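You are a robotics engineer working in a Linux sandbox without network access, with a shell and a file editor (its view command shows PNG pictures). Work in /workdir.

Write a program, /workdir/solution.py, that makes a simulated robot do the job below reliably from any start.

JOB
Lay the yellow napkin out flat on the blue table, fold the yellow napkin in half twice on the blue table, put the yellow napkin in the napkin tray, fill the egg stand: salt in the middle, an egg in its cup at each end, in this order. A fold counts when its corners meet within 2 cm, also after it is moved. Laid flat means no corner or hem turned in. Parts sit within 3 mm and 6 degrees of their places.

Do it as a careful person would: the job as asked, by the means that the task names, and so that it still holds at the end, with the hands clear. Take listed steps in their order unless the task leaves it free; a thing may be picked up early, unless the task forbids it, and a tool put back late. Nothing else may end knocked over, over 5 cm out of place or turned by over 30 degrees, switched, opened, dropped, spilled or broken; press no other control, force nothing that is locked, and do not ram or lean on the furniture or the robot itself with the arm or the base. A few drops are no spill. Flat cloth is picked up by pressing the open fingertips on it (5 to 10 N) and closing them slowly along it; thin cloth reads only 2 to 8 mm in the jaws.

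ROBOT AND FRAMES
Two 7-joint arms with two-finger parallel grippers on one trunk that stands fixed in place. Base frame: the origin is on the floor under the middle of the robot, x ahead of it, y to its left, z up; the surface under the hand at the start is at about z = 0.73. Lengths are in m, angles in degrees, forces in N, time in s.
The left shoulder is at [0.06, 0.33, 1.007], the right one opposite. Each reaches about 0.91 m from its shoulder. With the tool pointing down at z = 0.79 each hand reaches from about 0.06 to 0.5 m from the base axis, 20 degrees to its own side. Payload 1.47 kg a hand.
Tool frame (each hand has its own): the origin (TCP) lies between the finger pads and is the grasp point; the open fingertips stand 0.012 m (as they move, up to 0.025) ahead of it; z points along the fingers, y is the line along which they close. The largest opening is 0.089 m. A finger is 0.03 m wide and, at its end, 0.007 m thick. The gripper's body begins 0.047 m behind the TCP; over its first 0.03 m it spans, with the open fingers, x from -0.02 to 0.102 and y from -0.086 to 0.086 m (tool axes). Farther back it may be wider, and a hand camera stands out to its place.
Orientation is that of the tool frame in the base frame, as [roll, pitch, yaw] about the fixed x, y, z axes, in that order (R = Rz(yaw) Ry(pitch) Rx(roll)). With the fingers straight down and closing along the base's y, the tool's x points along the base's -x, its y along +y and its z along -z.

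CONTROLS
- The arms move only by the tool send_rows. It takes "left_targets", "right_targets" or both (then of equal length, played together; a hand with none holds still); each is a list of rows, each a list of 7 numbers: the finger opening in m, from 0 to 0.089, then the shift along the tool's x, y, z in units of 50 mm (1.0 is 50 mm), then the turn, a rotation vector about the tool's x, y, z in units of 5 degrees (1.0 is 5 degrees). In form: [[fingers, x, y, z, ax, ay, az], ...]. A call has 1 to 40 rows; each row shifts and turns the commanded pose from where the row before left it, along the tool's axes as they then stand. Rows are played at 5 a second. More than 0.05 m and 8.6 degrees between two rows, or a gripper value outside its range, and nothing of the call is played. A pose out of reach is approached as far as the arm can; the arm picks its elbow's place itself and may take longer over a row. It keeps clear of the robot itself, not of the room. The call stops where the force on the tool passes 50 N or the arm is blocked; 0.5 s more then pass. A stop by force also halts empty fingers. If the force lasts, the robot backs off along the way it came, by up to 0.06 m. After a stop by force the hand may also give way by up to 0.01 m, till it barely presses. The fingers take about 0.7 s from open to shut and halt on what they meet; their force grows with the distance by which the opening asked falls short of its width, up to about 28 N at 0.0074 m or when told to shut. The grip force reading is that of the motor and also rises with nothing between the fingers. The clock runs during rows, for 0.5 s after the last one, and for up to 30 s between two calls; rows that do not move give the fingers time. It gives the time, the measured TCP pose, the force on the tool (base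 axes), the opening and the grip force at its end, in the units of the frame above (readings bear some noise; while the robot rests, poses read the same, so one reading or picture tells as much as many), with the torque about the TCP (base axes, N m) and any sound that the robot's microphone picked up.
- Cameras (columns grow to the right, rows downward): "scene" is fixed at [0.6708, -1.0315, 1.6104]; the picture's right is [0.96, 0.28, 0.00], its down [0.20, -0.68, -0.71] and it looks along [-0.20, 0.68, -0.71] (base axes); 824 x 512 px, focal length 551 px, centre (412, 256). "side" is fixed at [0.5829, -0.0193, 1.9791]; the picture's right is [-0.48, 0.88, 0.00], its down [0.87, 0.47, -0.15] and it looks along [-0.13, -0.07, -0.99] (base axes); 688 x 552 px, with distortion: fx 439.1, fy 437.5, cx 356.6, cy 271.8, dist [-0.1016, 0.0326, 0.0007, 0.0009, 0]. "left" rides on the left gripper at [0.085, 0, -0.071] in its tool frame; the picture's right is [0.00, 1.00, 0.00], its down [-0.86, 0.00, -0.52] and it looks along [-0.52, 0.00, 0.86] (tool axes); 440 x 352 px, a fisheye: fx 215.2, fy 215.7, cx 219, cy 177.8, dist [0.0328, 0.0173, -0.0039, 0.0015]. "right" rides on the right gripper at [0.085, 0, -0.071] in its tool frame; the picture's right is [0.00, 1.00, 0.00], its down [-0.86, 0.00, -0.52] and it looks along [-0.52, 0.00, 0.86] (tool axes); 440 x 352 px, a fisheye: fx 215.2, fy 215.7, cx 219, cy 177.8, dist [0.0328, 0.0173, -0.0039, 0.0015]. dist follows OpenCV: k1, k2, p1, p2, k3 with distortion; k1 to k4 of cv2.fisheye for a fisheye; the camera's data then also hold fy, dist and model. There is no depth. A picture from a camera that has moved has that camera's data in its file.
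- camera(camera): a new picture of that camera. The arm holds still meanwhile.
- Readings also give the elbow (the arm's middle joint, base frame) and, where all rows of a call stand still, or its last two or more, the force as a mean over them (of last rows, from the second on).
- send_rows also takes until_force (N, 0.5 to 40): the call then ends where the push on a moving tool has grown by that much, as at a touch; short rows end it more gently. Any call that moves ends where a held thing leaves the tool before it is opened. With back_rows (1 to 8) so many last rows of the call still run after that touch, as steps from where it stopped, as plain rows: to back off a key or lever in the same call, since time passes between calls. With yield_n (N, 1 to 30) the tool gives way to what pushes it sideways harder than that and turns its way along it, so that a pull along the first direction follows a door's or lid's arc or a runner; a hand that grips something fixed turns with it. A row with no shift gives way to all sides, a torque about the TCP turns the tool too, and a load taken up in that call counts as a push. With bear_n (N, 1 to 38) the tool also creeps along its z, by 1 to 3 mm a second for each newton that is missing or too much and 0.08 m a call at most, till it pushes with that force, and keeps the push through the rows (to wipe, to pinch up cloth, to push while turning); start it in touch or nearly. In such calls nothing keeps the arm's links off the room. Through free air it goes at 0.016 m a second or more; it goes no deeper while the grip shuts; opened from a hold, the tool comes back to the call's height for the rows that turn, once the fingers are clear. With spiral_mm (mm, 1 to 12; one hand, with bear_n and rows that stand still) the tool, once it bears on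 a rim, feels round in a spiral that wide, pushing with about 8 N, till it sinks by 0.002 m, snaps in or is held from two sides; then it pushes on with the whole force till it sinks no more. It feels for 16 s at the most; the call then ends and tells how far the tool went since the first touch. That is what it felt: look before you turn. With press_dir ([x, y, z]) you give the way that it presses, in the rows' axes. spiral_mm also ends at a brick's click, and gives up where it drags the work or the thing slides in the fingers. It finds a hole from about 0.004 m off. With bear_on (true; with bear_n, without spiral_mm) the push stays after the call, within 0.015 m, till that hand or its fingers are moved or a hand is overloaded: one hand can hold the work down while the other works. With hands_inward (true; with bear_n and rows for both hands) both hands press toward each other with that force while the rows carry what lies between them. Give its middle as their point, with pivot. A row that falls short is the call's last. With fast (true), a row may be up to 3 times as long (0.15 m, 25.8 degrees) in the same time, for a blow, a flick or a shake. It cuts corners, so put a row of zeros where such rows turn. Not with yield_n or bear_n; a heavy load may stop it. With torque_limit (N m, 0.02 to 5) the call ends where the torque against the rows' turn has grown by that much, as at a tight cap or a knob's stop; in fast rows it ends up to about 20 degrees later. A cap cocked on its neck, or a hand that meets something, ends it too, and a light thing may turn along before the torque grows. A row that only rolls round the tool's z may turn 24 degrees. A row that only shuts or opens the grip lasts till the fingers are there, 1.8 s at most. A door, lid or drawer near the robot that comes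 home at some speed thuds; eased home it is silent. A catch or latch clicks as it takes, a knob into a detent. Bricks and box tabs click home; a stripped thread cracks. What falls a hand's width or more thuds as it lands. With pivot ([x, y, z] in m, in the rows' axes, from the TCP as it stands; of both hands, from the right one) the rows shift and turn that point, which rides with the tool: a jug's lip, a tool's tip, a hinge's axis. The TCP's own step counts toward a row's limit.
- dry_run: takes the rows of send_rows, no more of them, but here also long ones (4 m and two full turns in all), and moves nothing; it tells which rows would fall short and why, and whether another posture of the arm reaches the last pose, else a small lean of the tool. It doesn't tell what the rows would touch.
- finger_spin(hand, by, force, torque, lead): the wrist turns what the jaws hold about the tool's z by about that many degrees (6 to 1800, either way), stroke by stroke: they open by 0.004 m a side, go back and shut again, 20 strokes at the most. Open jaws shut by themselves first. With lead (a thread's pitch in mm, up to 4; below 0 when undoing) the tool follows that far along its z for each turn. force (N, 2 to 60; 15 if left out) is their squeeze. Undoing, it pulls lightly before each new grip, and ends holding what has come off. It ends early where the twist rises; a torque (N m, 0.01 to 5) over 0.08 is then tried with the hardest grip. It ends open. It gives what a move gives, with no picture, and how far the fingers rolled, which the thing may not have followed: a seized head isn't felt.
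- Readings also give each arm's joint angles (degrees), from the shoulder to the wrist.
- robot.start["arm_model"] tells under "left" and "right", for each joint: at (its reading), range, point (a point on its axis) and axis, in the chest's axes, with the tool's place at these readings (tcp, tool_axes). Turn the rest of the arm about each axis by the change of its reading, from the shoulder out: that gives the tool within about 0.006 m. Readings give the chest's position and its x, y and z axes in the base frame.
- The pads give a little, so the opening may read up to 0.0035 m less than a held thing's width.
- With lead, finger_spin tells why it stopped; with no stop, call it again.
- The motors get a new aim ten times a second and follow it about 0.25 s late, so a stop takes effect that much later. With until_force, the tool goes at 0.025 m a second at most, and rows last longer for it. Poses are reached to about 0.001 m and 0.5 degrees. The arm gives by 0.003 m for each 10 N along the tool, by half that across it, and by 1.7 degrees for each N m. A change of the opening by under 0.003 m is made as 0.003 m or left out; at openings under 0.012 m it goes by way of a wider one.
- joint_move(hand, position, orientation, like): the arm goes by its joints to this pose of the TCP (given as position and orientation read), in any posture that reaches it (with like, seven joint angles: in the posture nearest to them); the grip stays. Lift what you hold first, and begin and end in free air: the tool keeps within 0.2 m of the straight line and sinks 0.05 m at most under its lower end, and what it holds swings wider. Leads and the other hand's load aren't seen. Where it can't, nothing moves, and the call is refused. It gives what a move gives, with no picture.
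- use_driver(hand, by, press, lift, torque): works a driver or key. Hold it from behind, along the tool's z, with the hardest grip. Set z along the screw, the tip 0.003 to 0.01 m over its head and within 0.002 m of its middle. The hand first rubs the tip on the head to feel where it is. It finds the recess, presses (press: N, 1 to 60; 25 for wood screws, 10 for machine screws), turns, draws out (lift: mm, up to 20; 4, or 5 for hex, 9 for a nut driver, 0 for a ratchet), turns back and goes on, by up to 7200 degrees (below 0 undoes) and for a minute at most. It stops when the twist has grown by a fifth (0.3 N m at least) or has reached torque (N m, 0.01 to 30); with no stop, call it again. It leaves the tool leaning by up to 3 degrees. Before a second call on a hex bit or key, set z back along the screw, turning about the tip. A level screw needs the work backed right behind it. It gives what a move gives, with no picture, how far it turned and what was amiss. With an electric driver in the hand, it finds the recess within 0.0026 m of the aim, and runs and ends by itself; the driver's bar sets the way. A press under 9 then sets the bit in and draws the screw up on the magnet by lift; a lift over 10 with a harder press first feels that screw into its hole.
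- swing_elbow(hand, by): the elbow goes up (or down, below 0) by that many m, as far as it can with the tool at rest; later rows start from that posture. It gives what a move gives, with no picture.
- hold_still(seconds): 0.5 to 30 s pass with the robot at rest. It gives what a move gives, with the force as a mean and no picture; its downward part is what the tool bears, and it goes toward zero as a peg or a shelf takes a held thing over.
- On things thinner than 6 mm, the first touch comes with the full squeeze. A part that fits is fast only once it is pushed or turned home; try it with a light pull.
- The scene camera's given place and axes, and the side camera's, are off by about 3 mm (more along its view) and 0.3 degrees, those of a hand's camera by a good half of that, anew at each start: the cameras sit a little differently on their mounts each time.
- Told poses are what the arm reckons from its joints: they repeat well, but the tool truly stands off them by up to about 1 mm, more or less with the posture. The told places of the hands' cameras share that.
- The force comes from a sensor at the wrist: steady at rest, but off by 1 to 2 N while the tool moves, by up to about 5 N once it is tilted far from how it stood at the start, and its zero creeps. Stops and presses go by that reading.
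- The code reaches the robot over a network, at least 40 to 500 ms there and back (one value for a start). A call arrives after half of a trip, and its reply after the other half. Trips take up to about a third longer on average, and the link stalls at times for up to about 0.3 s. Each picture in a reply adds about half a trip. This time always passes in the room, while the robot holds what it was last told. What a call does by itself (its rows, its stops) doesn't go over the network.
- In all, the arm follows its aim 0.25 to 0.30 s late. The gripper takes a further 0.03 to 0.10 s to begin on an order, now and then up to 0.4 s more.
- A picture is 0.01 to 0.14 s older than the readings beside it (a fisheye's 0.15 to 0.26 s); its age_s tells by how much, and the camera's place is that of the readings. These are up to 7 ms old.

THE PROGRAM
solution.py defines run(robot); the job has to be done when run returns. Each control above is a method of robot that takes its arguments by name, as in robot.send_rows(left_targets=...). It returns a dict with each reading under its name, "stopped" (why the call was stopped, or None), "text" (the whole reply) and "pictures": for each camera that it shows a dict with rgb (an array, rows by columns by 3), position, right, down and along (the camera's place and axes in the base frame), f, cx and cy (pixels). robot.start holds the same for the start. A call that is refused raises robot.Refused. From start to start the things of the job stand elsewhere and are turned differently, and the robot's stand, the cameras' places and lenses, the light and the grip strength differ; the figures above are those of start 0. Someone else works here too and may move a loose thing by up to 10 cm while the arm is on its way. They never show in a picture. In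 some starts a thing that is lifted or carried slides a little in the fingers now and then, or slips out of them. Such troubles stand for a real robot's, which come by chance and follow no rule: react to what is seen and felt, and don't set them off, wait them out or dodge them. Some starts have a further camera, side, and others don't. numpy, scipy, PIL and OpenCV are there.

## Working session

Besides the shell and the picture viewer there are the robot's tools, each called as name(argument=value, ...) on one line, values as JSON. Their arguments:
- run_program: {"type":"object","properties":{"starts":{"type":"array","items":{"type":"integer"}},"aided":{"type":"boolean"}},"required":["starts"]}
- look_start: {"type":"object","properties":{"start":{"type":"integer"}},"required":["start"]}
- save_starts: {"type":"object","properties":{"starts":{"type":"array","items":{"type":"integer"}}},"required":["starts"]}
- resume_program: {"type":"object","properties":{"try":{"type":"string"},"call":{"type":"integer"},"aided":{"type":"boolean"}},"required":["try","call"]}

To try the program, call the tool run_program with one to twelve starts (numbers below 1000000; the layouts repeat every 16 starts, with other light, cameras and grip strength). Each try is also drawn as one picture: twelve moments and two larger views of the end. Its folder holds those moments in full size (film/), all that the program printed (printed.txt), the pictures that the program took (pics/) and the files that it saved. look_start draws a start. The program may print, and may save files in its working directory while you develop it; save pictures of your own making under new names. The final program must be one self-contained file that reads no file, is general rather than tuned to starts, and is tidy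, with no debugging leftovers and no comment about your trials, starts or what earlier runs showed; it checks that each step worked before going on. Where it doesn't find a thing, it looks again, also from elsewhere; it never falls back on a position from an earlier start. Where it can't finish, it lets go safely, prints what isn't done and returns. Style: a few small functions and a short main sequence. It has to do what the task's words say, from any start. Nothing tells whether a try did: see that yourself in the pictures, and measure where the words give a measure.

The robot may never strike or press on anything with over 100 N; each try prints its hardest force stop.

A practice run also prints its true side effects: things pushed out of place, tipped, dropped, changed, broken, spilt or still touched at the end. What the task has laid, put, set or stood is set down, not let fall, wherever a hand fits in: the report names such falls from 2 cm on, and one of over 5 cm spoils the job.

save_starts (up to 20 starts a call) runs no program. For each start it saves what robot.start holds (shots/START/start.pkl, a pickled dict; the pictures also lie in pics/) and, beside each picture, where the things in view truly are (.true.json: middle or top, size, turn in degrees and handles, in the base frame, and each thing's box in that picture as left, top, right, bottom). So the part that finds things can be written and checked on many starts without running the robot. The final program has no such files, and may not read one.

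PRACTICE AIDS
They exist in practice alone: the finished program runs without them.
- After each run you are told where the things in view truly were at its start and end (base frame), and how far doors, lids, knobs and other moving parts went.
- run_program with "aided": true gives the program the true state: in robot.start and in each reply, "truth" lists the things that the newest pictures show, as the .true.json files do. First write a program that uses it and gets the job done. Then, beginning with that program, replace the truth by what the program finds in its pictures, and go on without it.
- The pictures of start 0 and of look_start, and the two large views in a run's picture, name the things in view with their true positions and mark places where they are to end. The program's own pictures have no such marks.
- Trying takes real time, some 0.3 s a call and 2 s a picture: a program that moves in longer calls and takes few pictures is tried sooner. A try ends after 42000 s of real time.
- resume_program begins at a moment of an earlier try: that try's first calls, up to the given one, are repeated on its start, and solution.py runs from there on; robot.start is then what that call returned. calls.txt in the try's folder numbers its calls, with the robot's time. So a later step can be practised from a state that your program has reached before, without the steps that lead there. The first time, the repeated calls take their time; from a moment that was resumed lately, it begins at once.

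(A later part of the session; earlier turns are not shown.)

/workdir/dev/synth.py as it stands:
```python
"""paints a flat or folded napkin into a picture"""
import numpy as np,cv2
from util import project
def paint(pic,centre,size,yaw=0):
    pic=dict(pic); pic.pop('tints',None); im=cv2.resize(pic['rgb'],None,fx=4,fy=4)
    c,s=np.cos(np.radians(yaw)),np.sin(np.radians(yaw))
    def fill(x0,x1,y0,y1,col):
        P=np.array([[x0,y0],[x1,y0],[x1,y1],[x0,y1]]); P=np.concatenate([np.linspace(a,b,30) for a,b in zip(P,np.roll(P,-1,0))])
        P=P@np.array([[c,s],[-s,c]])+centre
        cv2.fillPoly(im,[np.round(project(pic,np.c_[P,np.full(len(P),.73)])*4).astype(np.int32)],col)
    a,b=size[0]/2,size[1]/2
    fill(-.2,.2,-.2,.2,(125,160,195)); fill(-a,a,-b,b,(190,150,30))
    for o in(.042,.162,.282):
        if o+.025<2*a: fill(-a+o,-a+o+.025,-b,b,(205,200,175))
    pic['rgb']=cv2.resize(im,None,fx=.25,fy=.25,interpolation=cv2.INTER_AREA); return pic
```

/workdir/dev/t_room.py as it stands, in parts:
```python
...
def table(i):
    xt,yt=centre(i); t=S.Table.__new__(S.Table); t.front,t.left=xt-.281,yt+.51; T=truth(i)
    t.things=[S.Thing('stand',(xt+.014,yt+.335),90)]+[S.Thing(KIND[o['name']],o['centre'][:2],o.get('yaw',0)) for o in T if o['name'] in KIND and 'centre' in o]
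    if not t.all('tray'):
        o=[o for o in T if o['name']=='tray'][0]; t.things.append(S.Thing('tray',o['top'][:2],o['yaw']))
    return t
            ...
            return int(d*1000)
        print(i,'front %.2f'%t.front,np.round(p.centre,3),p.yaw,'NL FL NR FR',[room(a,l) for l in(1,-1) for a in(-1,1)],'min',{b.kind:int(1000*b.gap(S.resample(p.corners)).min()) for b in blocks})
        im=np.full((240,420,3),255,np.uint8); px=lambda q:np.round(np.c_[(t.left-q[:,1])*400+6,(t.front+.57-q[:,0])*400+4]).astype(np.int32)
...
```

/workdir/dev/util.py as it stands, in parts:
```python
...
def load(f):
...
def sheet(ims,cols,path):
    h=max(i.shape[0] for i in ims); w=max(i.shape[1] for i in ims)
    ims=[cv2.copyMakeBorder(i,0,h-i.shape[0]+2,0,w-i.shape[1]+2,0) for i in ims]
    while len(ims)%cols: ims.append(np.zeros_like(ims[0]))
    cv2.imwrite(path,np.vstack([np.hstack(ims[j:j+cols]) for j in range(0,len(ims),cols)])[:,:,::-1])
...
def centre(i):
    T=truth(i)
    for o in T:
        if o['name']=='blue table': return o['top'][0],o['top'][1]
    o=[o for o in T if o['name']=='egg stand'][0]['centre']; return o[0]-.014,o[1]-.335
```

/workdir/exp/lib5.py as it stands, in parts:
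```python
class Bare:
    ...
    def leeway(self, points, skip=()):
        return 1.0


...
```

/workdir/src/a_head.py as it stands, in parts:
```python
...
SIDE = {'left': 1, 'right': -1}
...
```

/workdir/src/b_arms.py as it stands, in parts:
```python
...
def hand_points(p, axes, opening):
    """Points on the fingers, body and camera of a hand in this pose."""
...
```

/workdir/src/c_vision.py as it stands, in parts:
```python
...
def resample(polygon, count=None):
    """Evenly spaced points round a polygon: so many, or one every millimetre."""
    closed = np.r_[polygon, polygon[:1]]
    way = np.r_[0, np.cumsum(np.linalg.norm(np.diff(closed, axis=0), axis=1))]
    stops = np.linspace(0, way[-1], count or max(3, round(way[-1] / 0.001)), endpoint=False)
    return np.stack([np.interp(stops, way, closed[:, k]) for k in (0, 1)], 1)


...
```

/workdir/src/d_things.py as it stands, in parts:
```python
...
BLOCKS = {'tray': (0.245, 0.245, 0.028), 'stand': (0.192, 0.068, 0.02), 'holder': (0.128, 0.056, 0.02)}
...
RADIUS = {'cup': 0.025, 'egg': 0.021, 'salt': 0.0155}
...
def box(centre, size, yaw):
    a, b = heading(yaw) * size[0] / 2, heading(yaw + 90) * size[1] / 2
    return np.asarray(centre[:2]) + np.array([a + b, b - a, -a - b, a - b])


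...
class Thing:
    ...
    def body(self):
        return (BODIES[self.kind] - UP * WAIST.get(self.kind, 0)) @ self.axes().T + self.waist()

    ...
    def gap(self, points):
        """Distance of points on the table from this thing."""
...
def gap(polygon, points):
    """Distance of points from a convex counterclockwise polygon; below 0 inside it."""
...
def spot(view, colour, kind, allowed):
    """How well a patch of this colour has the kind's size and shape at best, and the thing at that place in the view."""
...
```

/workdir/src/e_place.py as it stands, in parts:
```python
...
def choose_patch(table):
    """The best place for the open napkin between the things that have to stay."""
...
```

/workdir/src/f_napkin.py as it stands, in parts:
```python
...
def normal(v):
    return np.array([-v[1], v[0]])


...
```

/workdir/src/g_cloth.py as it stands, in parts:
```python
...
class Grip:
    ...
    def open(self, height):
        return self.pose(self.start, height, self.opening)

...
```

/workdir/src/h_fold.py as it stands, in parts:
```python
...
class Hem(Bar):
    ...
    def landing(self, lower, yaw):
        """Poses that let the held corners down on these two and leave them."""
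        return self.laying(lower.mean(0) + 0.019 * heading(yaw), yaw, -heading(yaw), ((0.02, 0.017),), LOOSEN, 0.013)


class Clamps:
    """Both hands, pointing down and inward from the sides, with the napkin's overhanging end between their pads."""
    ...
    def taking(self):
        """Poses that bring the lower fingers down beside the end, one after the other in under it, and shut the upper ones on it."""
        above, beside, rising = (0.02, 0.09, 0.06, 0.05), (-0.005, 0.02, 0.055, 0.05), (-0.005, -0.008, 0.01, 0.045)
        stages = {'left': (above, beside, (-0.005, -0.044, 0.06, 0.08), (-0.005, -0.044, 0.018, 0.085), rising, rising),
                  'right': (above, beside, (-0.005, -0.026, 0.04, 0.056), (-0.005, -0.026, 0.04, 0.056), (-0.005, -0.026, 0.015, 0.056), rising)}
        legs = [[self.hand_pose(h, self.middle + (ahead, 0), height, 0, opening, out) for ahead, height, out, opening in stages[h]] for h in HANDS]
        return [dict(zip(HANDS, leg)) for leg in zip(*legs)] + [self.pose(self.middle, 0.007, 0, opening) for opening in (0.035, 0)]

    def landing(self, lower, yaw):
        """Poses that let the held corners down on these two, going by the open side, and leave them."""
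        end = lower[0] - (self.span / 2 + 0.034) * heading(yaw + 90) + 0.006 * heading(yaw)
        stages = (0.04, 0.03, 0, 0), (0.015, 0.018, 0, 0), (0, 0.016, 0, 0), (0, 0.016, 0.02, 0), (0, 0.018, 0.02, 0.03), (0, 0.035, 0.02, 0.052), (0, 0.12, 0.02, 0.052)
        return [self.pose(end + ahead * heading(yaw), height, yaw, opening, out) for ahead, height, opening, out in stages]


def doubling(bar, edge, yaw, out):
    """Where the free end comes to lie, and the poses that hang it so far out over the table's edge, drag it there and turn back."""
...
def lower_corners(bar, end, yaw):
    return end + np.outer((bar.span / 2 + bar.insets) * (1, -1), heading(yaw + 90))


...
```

```bash
cd /workdir && cat > dev/corner_cf.py <<'E'
"""fold-1 gaps as they would have been with other corner estimators"""
import pickle,numpy as np,itertools,sys
sys.path[:0]=['/workdir','/workdir/dev']; import solution as S
D=pickle.load(open('v/cloth.pkl','rb')); F=pickle.load(open('v/corners.pkl','rb')); st=np.arange(-50,80.)
def est(c):
    i,j=np.unravel_index(np.where(c,np.add.outer(st,st),999).argmin(),c.shape)
    e={'old':np.array((np.median(st[c[:,j+8:j+36].argmax(0)]),np.median(st[c[i+8:i+32].argmax(1)])))}
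    for a in (0.5,0.75,1,2):
        for t in (1.5,3,6):
            w=np.exp(-(np.add.outer(st*a,st)/np.hypot(1,a))/t)*c; w/=w.sum()
            e[f'soft{a}_{t}']=np.array(((w.sum(1)*st).sum(),(w.sum(0)*st).sum()))
    return e
R={}
for s,f in zip(D,F):
    R.setdefault(s['run'],{})[s['tag'],s['hand']]=(est(s['cloth']),f)
rows=[]
for run,r in R.items():
    if any((t,h) not in r for t in ('before','look1') for h in S.HANDS) or run.endswith('106'): continue
    g=[]
    for h in S.HANDS:
        b,l=r['before',h][1],r['look1',h][1]; d=(b['after'][0]-l['after'][0])*1000
        g.append([d[:2]@l['way'],d[:2]@(-S.SIDE[h]*S.normal(l['way']))])
    if np.abs(g).max()<30: rows.append((run[5:8],np.array(g),r))
print(len(rows))
def stats(nb,nl):
    G=[]
    for batch,g,r in rows:
        d=np.array([r['look1',h][0][nl]-r['look1',h][0]['old']-(r['before',h][0][nb]-r['before',h][0]['old']) for h in S.HANDS])
        u=g[:,0]+d[:,0]; shift=(g[0,1]-g[1,1]+d[0,1]-d[1,1])/2; G.append([*u,shift,g[:,1].mean()])
    G=np.array(G); B=np.array([b for b,_,_ in rows]); res=np.concatenate([G[B==b]-G[B==b].mean(0) for b in set(B)])
    return res.std(0),G[B=='052'].mean(0),G[B=='048'].mean(0),G[B=='040'].mean(0)
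names=list(rows[0][2]['before','left'][0])
for nb,nl in [(n,n) for n in names]+[('old','soft1_3'),('soft1_3','old')]:
    print('%-14s %-14s'%(nb,nl),*[np.round(x,1) for x in stats(nb,nl)])
E
python3 dev/corner_cf.py
```

```text
33
old            old            [6.4 6.3 5.3 4.5] [ 4.2  8.2 -4.8  2.2] [1.2 0.7 0.2 6.2] [ 2.1 -0.1  1.3  3.1]
soft0.5_1.5    soft0.5_1.5    [6.7 7.5 4.4 4.5] [ 6.5  3.1 -3.   2.2] [-2.7  0.3  0.   6.2] [ 0.7 -1.7  2.1  3.1]
soft0.5_3      soft0.5_3      [6.9 7.2 4.5 4.5] [ 6.9  3.6 -3.4  2.2] [-1.5  0.2 -0.   6.2] [ 1.2 -2.   2.   3.1]
soft0.5_6      soft0.5_6      [7.2 6.9 4.6 4.5] [ 6.3  4.6 -3.7  2.2] [-0.5 -0.3 -0.2  6.2] [ 1.8 -1.9  2.   3.1]
soft0.75_1.5   soft0.75_1.5   [6.2 6.8 4.  4.5] [ 5.2  4.3 -2.4  2.2] [-2.1  0.2 -0.2  6.2] [ 1.5 -1.5  1.9  3.1]
soft0.75_3     soft0.75_3     [6.4 6.7 4.1 4.5] [ 5.7  4.4 -2.8  2.2] [-1.6  0.2 -0.2  6.2] [ 1.6 -1.6  1.9  3.1]
soft0.75_6     soft0.75_6     [6.7 6.6 4.3 4.5] [ 5.8  5.1 -3.2  2.2] [-0.6  0.2 -0.2  6.2] [ 2.  -1.5  2.   3.1]
soft1_1.5      soft1_1.5      [6.3 6.5 3.7 4.5] [ 4.7  5.  -2.   2.2] [-1.5  0.1 -0.5  6.2] [ 1.8 -1.4  1.8  3.1]
soft1_3        soft1_3        [6.4 6.4 3.8 4.5] [ 5.2  5.  -2.4  2.2] [-1.3  0.3 -0.3  6.2] [ 2.  -1.4  1.8  3.1]
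soft1_6        soft1_6        [6.5 6.4 4.1 4.5] [ 5.4  5.5 -2.9  2.2] [-0.5  0.4 -0.3  6.2] [ 2.2 -1.3  2.1  3.1]
soft2_1.5      soft2_1.5      [6.7 6.3 3.4 4.5] [ 4.   5.7 -1.3  2.2] [-0.6  1.  -0.4  6.2] [ 2.6 -1.1  1.5  3.1]
soft2_3        soft2_3        [6.5 6.2 3.6 4.5] [ 4.4  6.  -1.5  2.2] [-0.4  0.9 -0.6  6.2] [ 2.6 -0.9  2.   3.1]
soft2_6        soft2_6        [6.5 6.2 4.  4.5] [ 4.7  6.5 -1.8  2.2] [ 0.   0.8 -0.4  6.2] [ 2.5 -0.6  2.8  3.1]
old            soft1_3        [6.1 6.5 4.9 4.5] [ 9.7 11.5 -3.7  2.2] [ 5.8  6.8 -0.2  6.2] [6.3 5.2 0.2 3.1]
soft1_3        old            [6.7 6.4 4.4 4.5] [-0.4  1.7 -3.5  2.2] [-5.9 -5.8  0.1  6.2] [-2.3 -6.7  2.9  3.1]/workdir/dev/corner_cf.py:10: RuntimeWarning: invalid value encountered in divide
  w=np.exp(-(np.add.outer(st*a,st)/np.hypot(1,a))/t)*c; w/=w.sum()
```

```bash
cd /workdir && cat dev/t_clear.py | head -50; cat dev/t_flow.py | head -80; cat build.sh x.sh
```

```text
import sys
sys.path[:0]=['/workdir','/workdir/dev']
import numpy as np, solution as S, t_room
from scipy import spatial
for i in map(int,sys.argv[1:]):
    tab=t_room.table(i); patch=S.choose_patch(tab)
    tab.things=[t for t in tab.things if t.kind in S.BLOCKS or S.gap(patch.corners,t.xy)>.06]
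    e,_=S.choose_lane(tab,patch,.3,[0])
    sides=e[1]+np.array([.082,-.082])
    bar=S.Clamps(tab.front,sides,(48,55))
    end,legs=S.doubling(bar,bar.middle+(.021,0),0,.045)
    legs=bar.taking()+legs+bar.landing(S.lower_corners(bar,end,0),0)[2::3]
    b=[[S.hand_points(*p) for p in leg.values()] for leg in legs]
    print(i,'span',round(bar.span,3),'hand',[round(1000*spatial.distance.cdist(*x).min()) for x in b],'room',min(round(1000*tab.leeway(np.concatenate(x))) for x in b))
"""napkin flow offline on painted rectangles, for layouts given as args"""
import sys,os,time,glob,traceback
sys.path[:0]=['/workdir','/workdir/dev']
os.makedirs('/tmp/fk',exist_ok=True); os.chdir('/tmp/fk')
import numpy as np,cv2
from fake import Fake
from util import load
from synth import paint
import solution as S, t_room
S.peek=S.shot=S.truth=S.mark=S.note=S.inspect=lambda *a:0
S.calibrate=S.clear_patch=S.fill_stand=lambda *a:0
over=S.overhang; f1,f2=S.fold_first,S.fold_second
lay,slide,tow,nudge,doubling,nc,spread=S.lay,S.slide,S.tow,S.nudge,S.doubling,S.near_corners,S.spread
if os.environ.get('REDO'): S.SLACKS=(-1,.03)
for i in map(int,sys.argv[1:]):
    os.system('rm -f /tmp/fk/*'); S.ARMS.clear()
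    robot=Fake(i,[]); tab=t_room.table(i); patch=S.choose_patch(tab)
    tab.things=[t for t in tab.things if t.kind in S.BLOCKS or S.gap(patch.corners,t.xy)>.06]; tab.survey=lambda *a:0
    N=dict(c=patch.centre.copy(),size=[.31,.33],yaw=patch.yaw,mode='')
    def picture(self,hand):
        base=dict(robot.start['pictures'][hand]); A=self.axes(hand)
        base.update(position=self.position(hand)+A@[.085,0,-.071],right=A@[0,1,0],down=A@[-.856,0,-.517],along=A@[-.517,0,.856],rgb=np.full((352,440,3),(125,160,195),np.uint8))
        base['hue']=S.table_hue(base); p=paint(base,N['c'],N['size'],N['yaw']); self.state['pictures']={hand:p}; return p
    S.Arms.picture=picture
    def mylay(arms,legs):
        lay(arms,legs)
        if N['mode']=='': N.update(size=[.33,.33],c=patch.centre.copy(),yaw=patch.yaw)
        if N['mode']=='stow': N.update(c=tab.one('tray').xy+(.03,0),yaw=tab.one('tray').yaw+8)
    def myslide(arms,table,o,way,centre,spins):
        s=slide(arms,table,o,way,centre,spins); N.update(c=centre.copy(),yaw=N['yaw']+s)
        N['c'][0]+=max(0,table.front+.02-S.box(N['c'],N['size'],N['yaw'])[:,0].min()); return s
    def mynudge(arms,table,o,yaw,goal,spin,*a):
        ok=nudge(arms,table,o,yaw,goal,spin,*a)
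        if ok: N.update(c=goal.copy(),yaw=N['yaw']+spin)
        return ok
    def mydoubling(bar,edge,yaw,out):
        end,legs=doubling(bar,edge,yaw,out); N['next']=dict(c=end+.0825*S.heading(yaw),size=[.165,.33 if bar.span>.2 else .165],yaw=yaw); return end,legs
    def mync(arms,t,e,w):
        if arms.width('left')<.01: N.update(N['next'])
        return nc(arms,t,e,w)
    S.fold_first=lambda *a:(N.update(mode='fold'),f1(*a))[1]
    S.fold_second=lambda *a:(N.update(mode='fold'),f2(*a))[1]
    def myover(arms,table,p,o):
        over(arms,table,p,o); e,_=S.choose_lane(table,p,.3,[0]); N.update(c=e+(.165-S.OVERHANG+.001,0),yaw=-90)
    S.overhang=myover; S.front_edge=lambda v,r:r
    S.tow=lambda *a:(N.update(mode='stow'),tow(*a))[1]
    S.spread=lambda *a,**k:(N.update(mode=''),spread(*a,**k))[1]
    S.lay,S.slide,S.nudge,S.doubling,S.near_corners=mylay,myslide,mynudge,mydoubling,mync
    T=S.Table; S.Table=lambda arms:tab
    t=time.time(); S.run(robot); S.Table=T
    print('== layout',i,round(time.time()-t,1),'s',flush=True)
    os.system("grep -E '%s' log.txt | cut -c1-%d"%(os.environ.get('G','BAR|FOLD|OVERH|Failed|SLIDE|STOW|File|HALF|QUARTER|TRAY|NUDGE|LINE|BLOCKED'),int(os.environ.get('W',200))))
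cd /workdir; cat src/[a-z]_*.py > solution.py; python3 -c "import solution"
cat src/[a-y]_*.py "$@" > solution.py; python3 -c "import solution"
```

```bash
cd /workdir && cat dev/t_room.py | head -30; cat > dev/t_wide.py <<'E'
import sys,itertools
sys.path[:0]=['/workdir','/workdir/dev']
import numpy as np, solution as S, t_room
import matplotlib; matplotlib.use('Agg'); import matplotlib.pyplot as plt
fig,ax=plt.subplots(4,4,figsize=(16,11))
for i in range(16):
    tab=t_room.table(i); patch=S.choose_patch(tab)
    tab.things=[t for t in tab.things if t.kind in S.BLOCKS or S.gap(patch.corners,t.xy)>.06]
    ys=patch.centre[1]+np.linspace(-.08,.08,65)
    room=[tab.room(S.resample(S.box((tab.front+.135,y),(.33,.333),0),120)).min() for y in ys]; y=ys[np.argmax(np.minimum(room,.03)-.02*abs(ys-patch.centre[1]))]
    out=[]
    for pitches in ((48,55),(55,55),(62,62),(70,70)):
        bar=S.Clamps(tab.front,y+np.array([.166,-.166]),pitches)
        end,legs=S.doubling(bar,bar.middle+(.02,0),0,.045)
        legs=bar.taking()+legs+bar.landing(S.lower_corners(bar,end,0),0)
        out.append([min(round(1000*tab.leeway(S.hand_points(*leg[h]))) for leg in legs) for h in S.HANDS])
    print(i,'front %.2f'%tab.front,'yaw',patch.yaw,'y %.3f'%y,'room',round(1000*max(room)),out)
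    a=ax.flat[i]; a.set_title(str(i)); a.set_aspect('equal'); a.set_xlim(.5,-.7); a.set_ylim(tab.front-.05,tab.front+.5)
    for t in tab.things:
        b=t.body()[:,:2]; from scipy.spatial import ConvexHull; b=b[ConvexHull(b).vertices]; a.fill(b[:,1],b[:,0],alpha=.6)
    b=S.box((tab.front+.135,y),(.33,.333),0); a.fill(b[:,1],b[:,0],'y',alpha=.5); a.axhline(tab.front); a.fill(patch.corners[:,1],patch.corners[:,0],fill=False)
plt.tight_layout(); plt.savefig('v/m.png',dpi=80)
E
python3 dev/t_wide.py
```

```text
import sys
sys.path[:0]=['/workdir','/workdir/dev']
import numpy as np,cv2,solution as S
from util import truth,centre,sheet
KIND={'egg cup':'cup','boiled egg':'egg','salt shaker':'salt','pulp egg holder':'holder','napkin tray':'tray'}
def table(i):
    xt,yt=centre(i); t=S.Table.__new__(S.Table); t.front,t.left=xt-.281,yt+.51; T=truth(i)
    t.things=[S.Thing('stand',(xt+.014,yt+.335),90)]+[S.Thing(KIND[o['name']],o['centre'][:2],o.get('yaw',0)) for o in T if o['name'] in KIND and 'centre' in o]
    if not t.all('tray'):
        o=[o for o in T if o['name']=='tray'][0]; t.things.append(S.Thing('tray',o['top'][:2],o['yaw']))
    return t
if __name__=='__main__':
    ims=[]
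    for i in range(16):
        t=table(i); p=S.choose_patch(t); blocks=[b for b in t.things if b.kind in S.BLOCKS]
        def room(a,l):
            pts=np.array([p.point(a*(.165-k),l*.165) for k in(0,.03)])
            for d in np.arange(0,.1,.001):
                if min(b.gap(pts+l*d*p.left).min() for b in blocks)<0: break
            return int(d*1000)
        print(i,'front %.2f'%t.front,np.round(p.centre,3),p.yaw,'NL FL NR FR',[room(a,l) for l in(1,-1) for a in(-1,1)],'min',{b.kind:int(1000*b.gap(S.resample(p.corners)).min()) for b in blocks})
        im=np.full((240,420,3),255,np.uint8); px=lambda q:np.round(np.c_[(t.left-q[:,1])*400+6,(t.front+.57-q[:,0])*400+4]).astype(np.int32)
        cv2.polylines(im,[px(S.box(t.spot(.281,.51),(.562,1.02),0))],True,(0,0,0)); cv2.polylines(im,[px(p.corners)],True,(200,160,0),2)
        for b in t.things: cv2.polylines(im,[px(S.box(b.xy,S.BLOCKS[b.kind],b.yaw) if b.kind in S.BLOCKS else b.xy+S.RADIUS[b.kind]*S.CIRCLE)],True,(0,0,200))
        cv2.putText(im,f'{i} f={t.front:.2f}',(10,22),0,.5,(0,0,0)); ims.append(im)
    sheet(ims,4,'/workdir/v/m.jpg')Traceback (most recent call last):
  File "/workdir/dev/t_wide.py", line 4, in <module>
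    import matplotlib; matplotlib.use('Agg'); import matplotlib.pyplot as plt
    ^^^^^^^^^^^^^^^^^
ModuleNotFoundError: No module named 'matplotlib'
```

View /workdir/v/m.png

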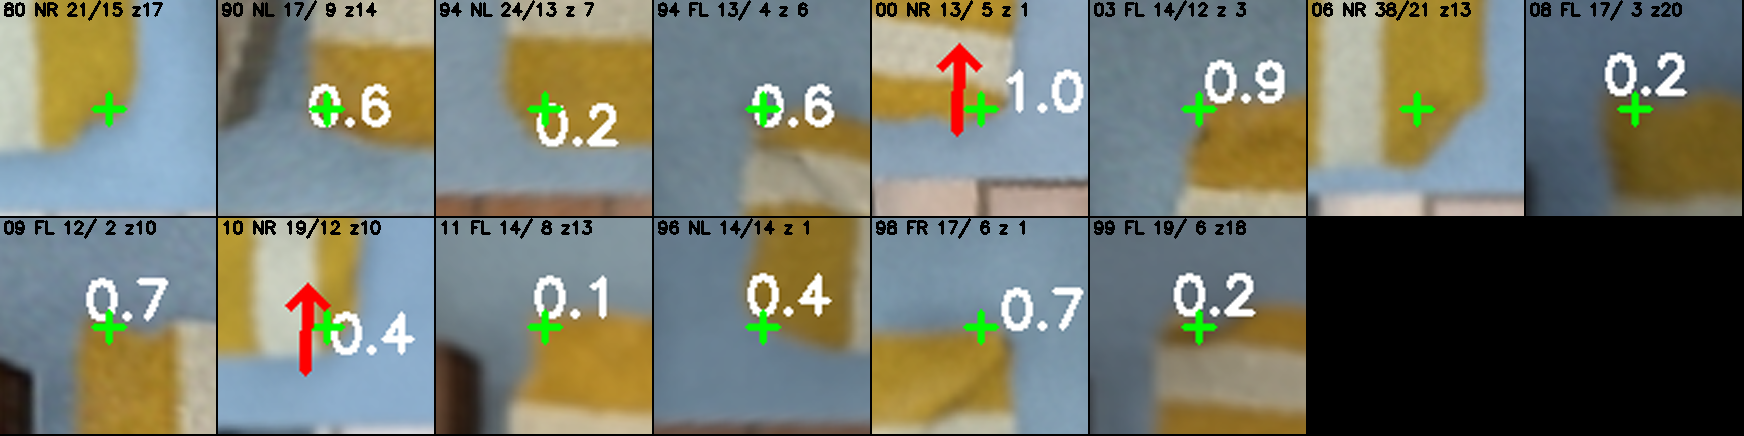

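```bash
cd /workdir && cat > dev/t_wide.py <<'E'
import sys,itertools
sys.path[:0]=['/workdir','/workdir/dev']
import numpy as np, solution as S, t_room, cv2
from util import sheet
ims=[]
for i in range(16):
    t=tab=t_room.table(i); patch=S.choose_patch(tab)
    tab.things=[t for t in tab.things if t.kind in S.BLOCKS or S.gap(patch.corners,t.xy)>.06]
    ys=patch.centre[1]+np.linspace(-.08,.08,65)
    room=[tab.room(S.resample(S.box((tab.front+.135,y),(.33,.333),0),120)).min() for y in ys]; y=ys[np.argmax(np.minimum(room,.03)-.02*abs(ys-patch.centre[1]))]
    out=[]
    for pitches in ((48,55),(55,55),(62,62),(70,70)):
        bar=S.Clamps(tab.front,y+np.array([.166,-.166]),pitches)
        end,legs=S.doubling(bar,bar.middle+(.02,0),0,.045)
        legs=bar.taking()+legs+bar.landing(S.lower_corners(bar,end,0),0)
        out.append([min(round(1000*tab.leeway(S.hand_points(*leg[h]))) for leg in legs) for h in S.HANDS])
    print(i,'front %.2f'%tab.front,'yaw',patch.yaw,'y %.3f'%y,'room',round(1000*max(room)),out)
    im=np.full((240,420,3),255,np.uint8); px=lambda q:np.round(np.c_[(t.left-q[:,1])*400+6,(t.front+.53-q[:,0])*400+4]).astype(np.int32)
    cv2.polylines(im,[px(S.box(t.spot(.281,.51),(.562,1.02),0))],True,(0,0,0)); cv2.polylines(im,[px(S.box((tab.front+.135,y),(.33,.333),0))],True,(200,160,0),2)
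    for b in t.things: cv2.polylines(im,[px(S.box(b.xy,S.BLOCKS[b.kind],b.yaw) if b.kind in S.BLOCKS else b.xy+S.RADIUS[b.kind]*S.CIRCLE)],True,(0,0,200))
    cv2.putText(im,f'{i} f={t.front:.2f}',(10,22),0,.5,(0,0,0)); ims.append(im)
sheet(ims,4,'/workdir/v/m.png')
E
python3 dev/t_wide.py
```

```text
0 front 0.27 yaw 0 y -0.190 room 45 [[10, 15], [20, 15], [25, 24], [26, 31]]
1 front 0.37 yaw 0 y -0.135 room 43 [[-8, 32], [5, 32], [17, 37], [22, 45]]
2 front 0.32 yaw 0 y -0.070 room 27 [[9, 33], [13, 33], [20, 41], [27, 48]]
3 front 0.32 yaw 0 y -0.180 room 37 [[10, 35], [20, 35], [24, 41], [28, 48]]
4 front 0.42 yaw 0 y -0.110 room 17 [[5, 34], [8, 34], [15, 41], [25, 48]]
5 front 0.27 yaw -12 y -0.040 room -3 [[-6, 23], [2, 23], [11, 26], [21, 31]]
6 front 0.37 yaw -8 y -0.092 room 0 [[-7, 11], [-4, 11], [2, 13], [11, 15]]
7 front 0.37 yaw 0 y -0.120 room 28 [[9, 70], [13, 70], [20, 73], [27, 76]]
8 front 0.27 yaw 0 y -0.035 room 40 [[-12, 33], [-4, 33], [6, 41], [18, 48]]
9 front 0.32 yaw 0 y -0.060 room 16 [[-12, 33], [-6, 33], [-3, 39], [4, 40]]
10 front 0.37 yaw 0 y -0.182 room 25 [[-7, 33], [-8, 33], [-3, 41], [4, 48]]
11 front 0.37 yaw 0 y -0.060 room 59 [[17, 14], [28, 14], [31, 21], [40, 29]]
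12 front 0.42 yaw 0 y 0.000 room 7 [[-5, 35], [2, 35], [10, 41], [16, 48]]
13 front 0.37 yaw 0 y -0.175 room 37 [[10, 43], [17, 43], [20, 47], [27, 53]]
14 front 0.37 yaw 0 y -0.030 room 45 [[-11, 58], [-4, 58], [11, 64], [19, 70]]
15 front 0.37 yaw 0 y -0.115 room 22 [[-9, 60], [-2, 60], [11, 64], [23, 68]]
```

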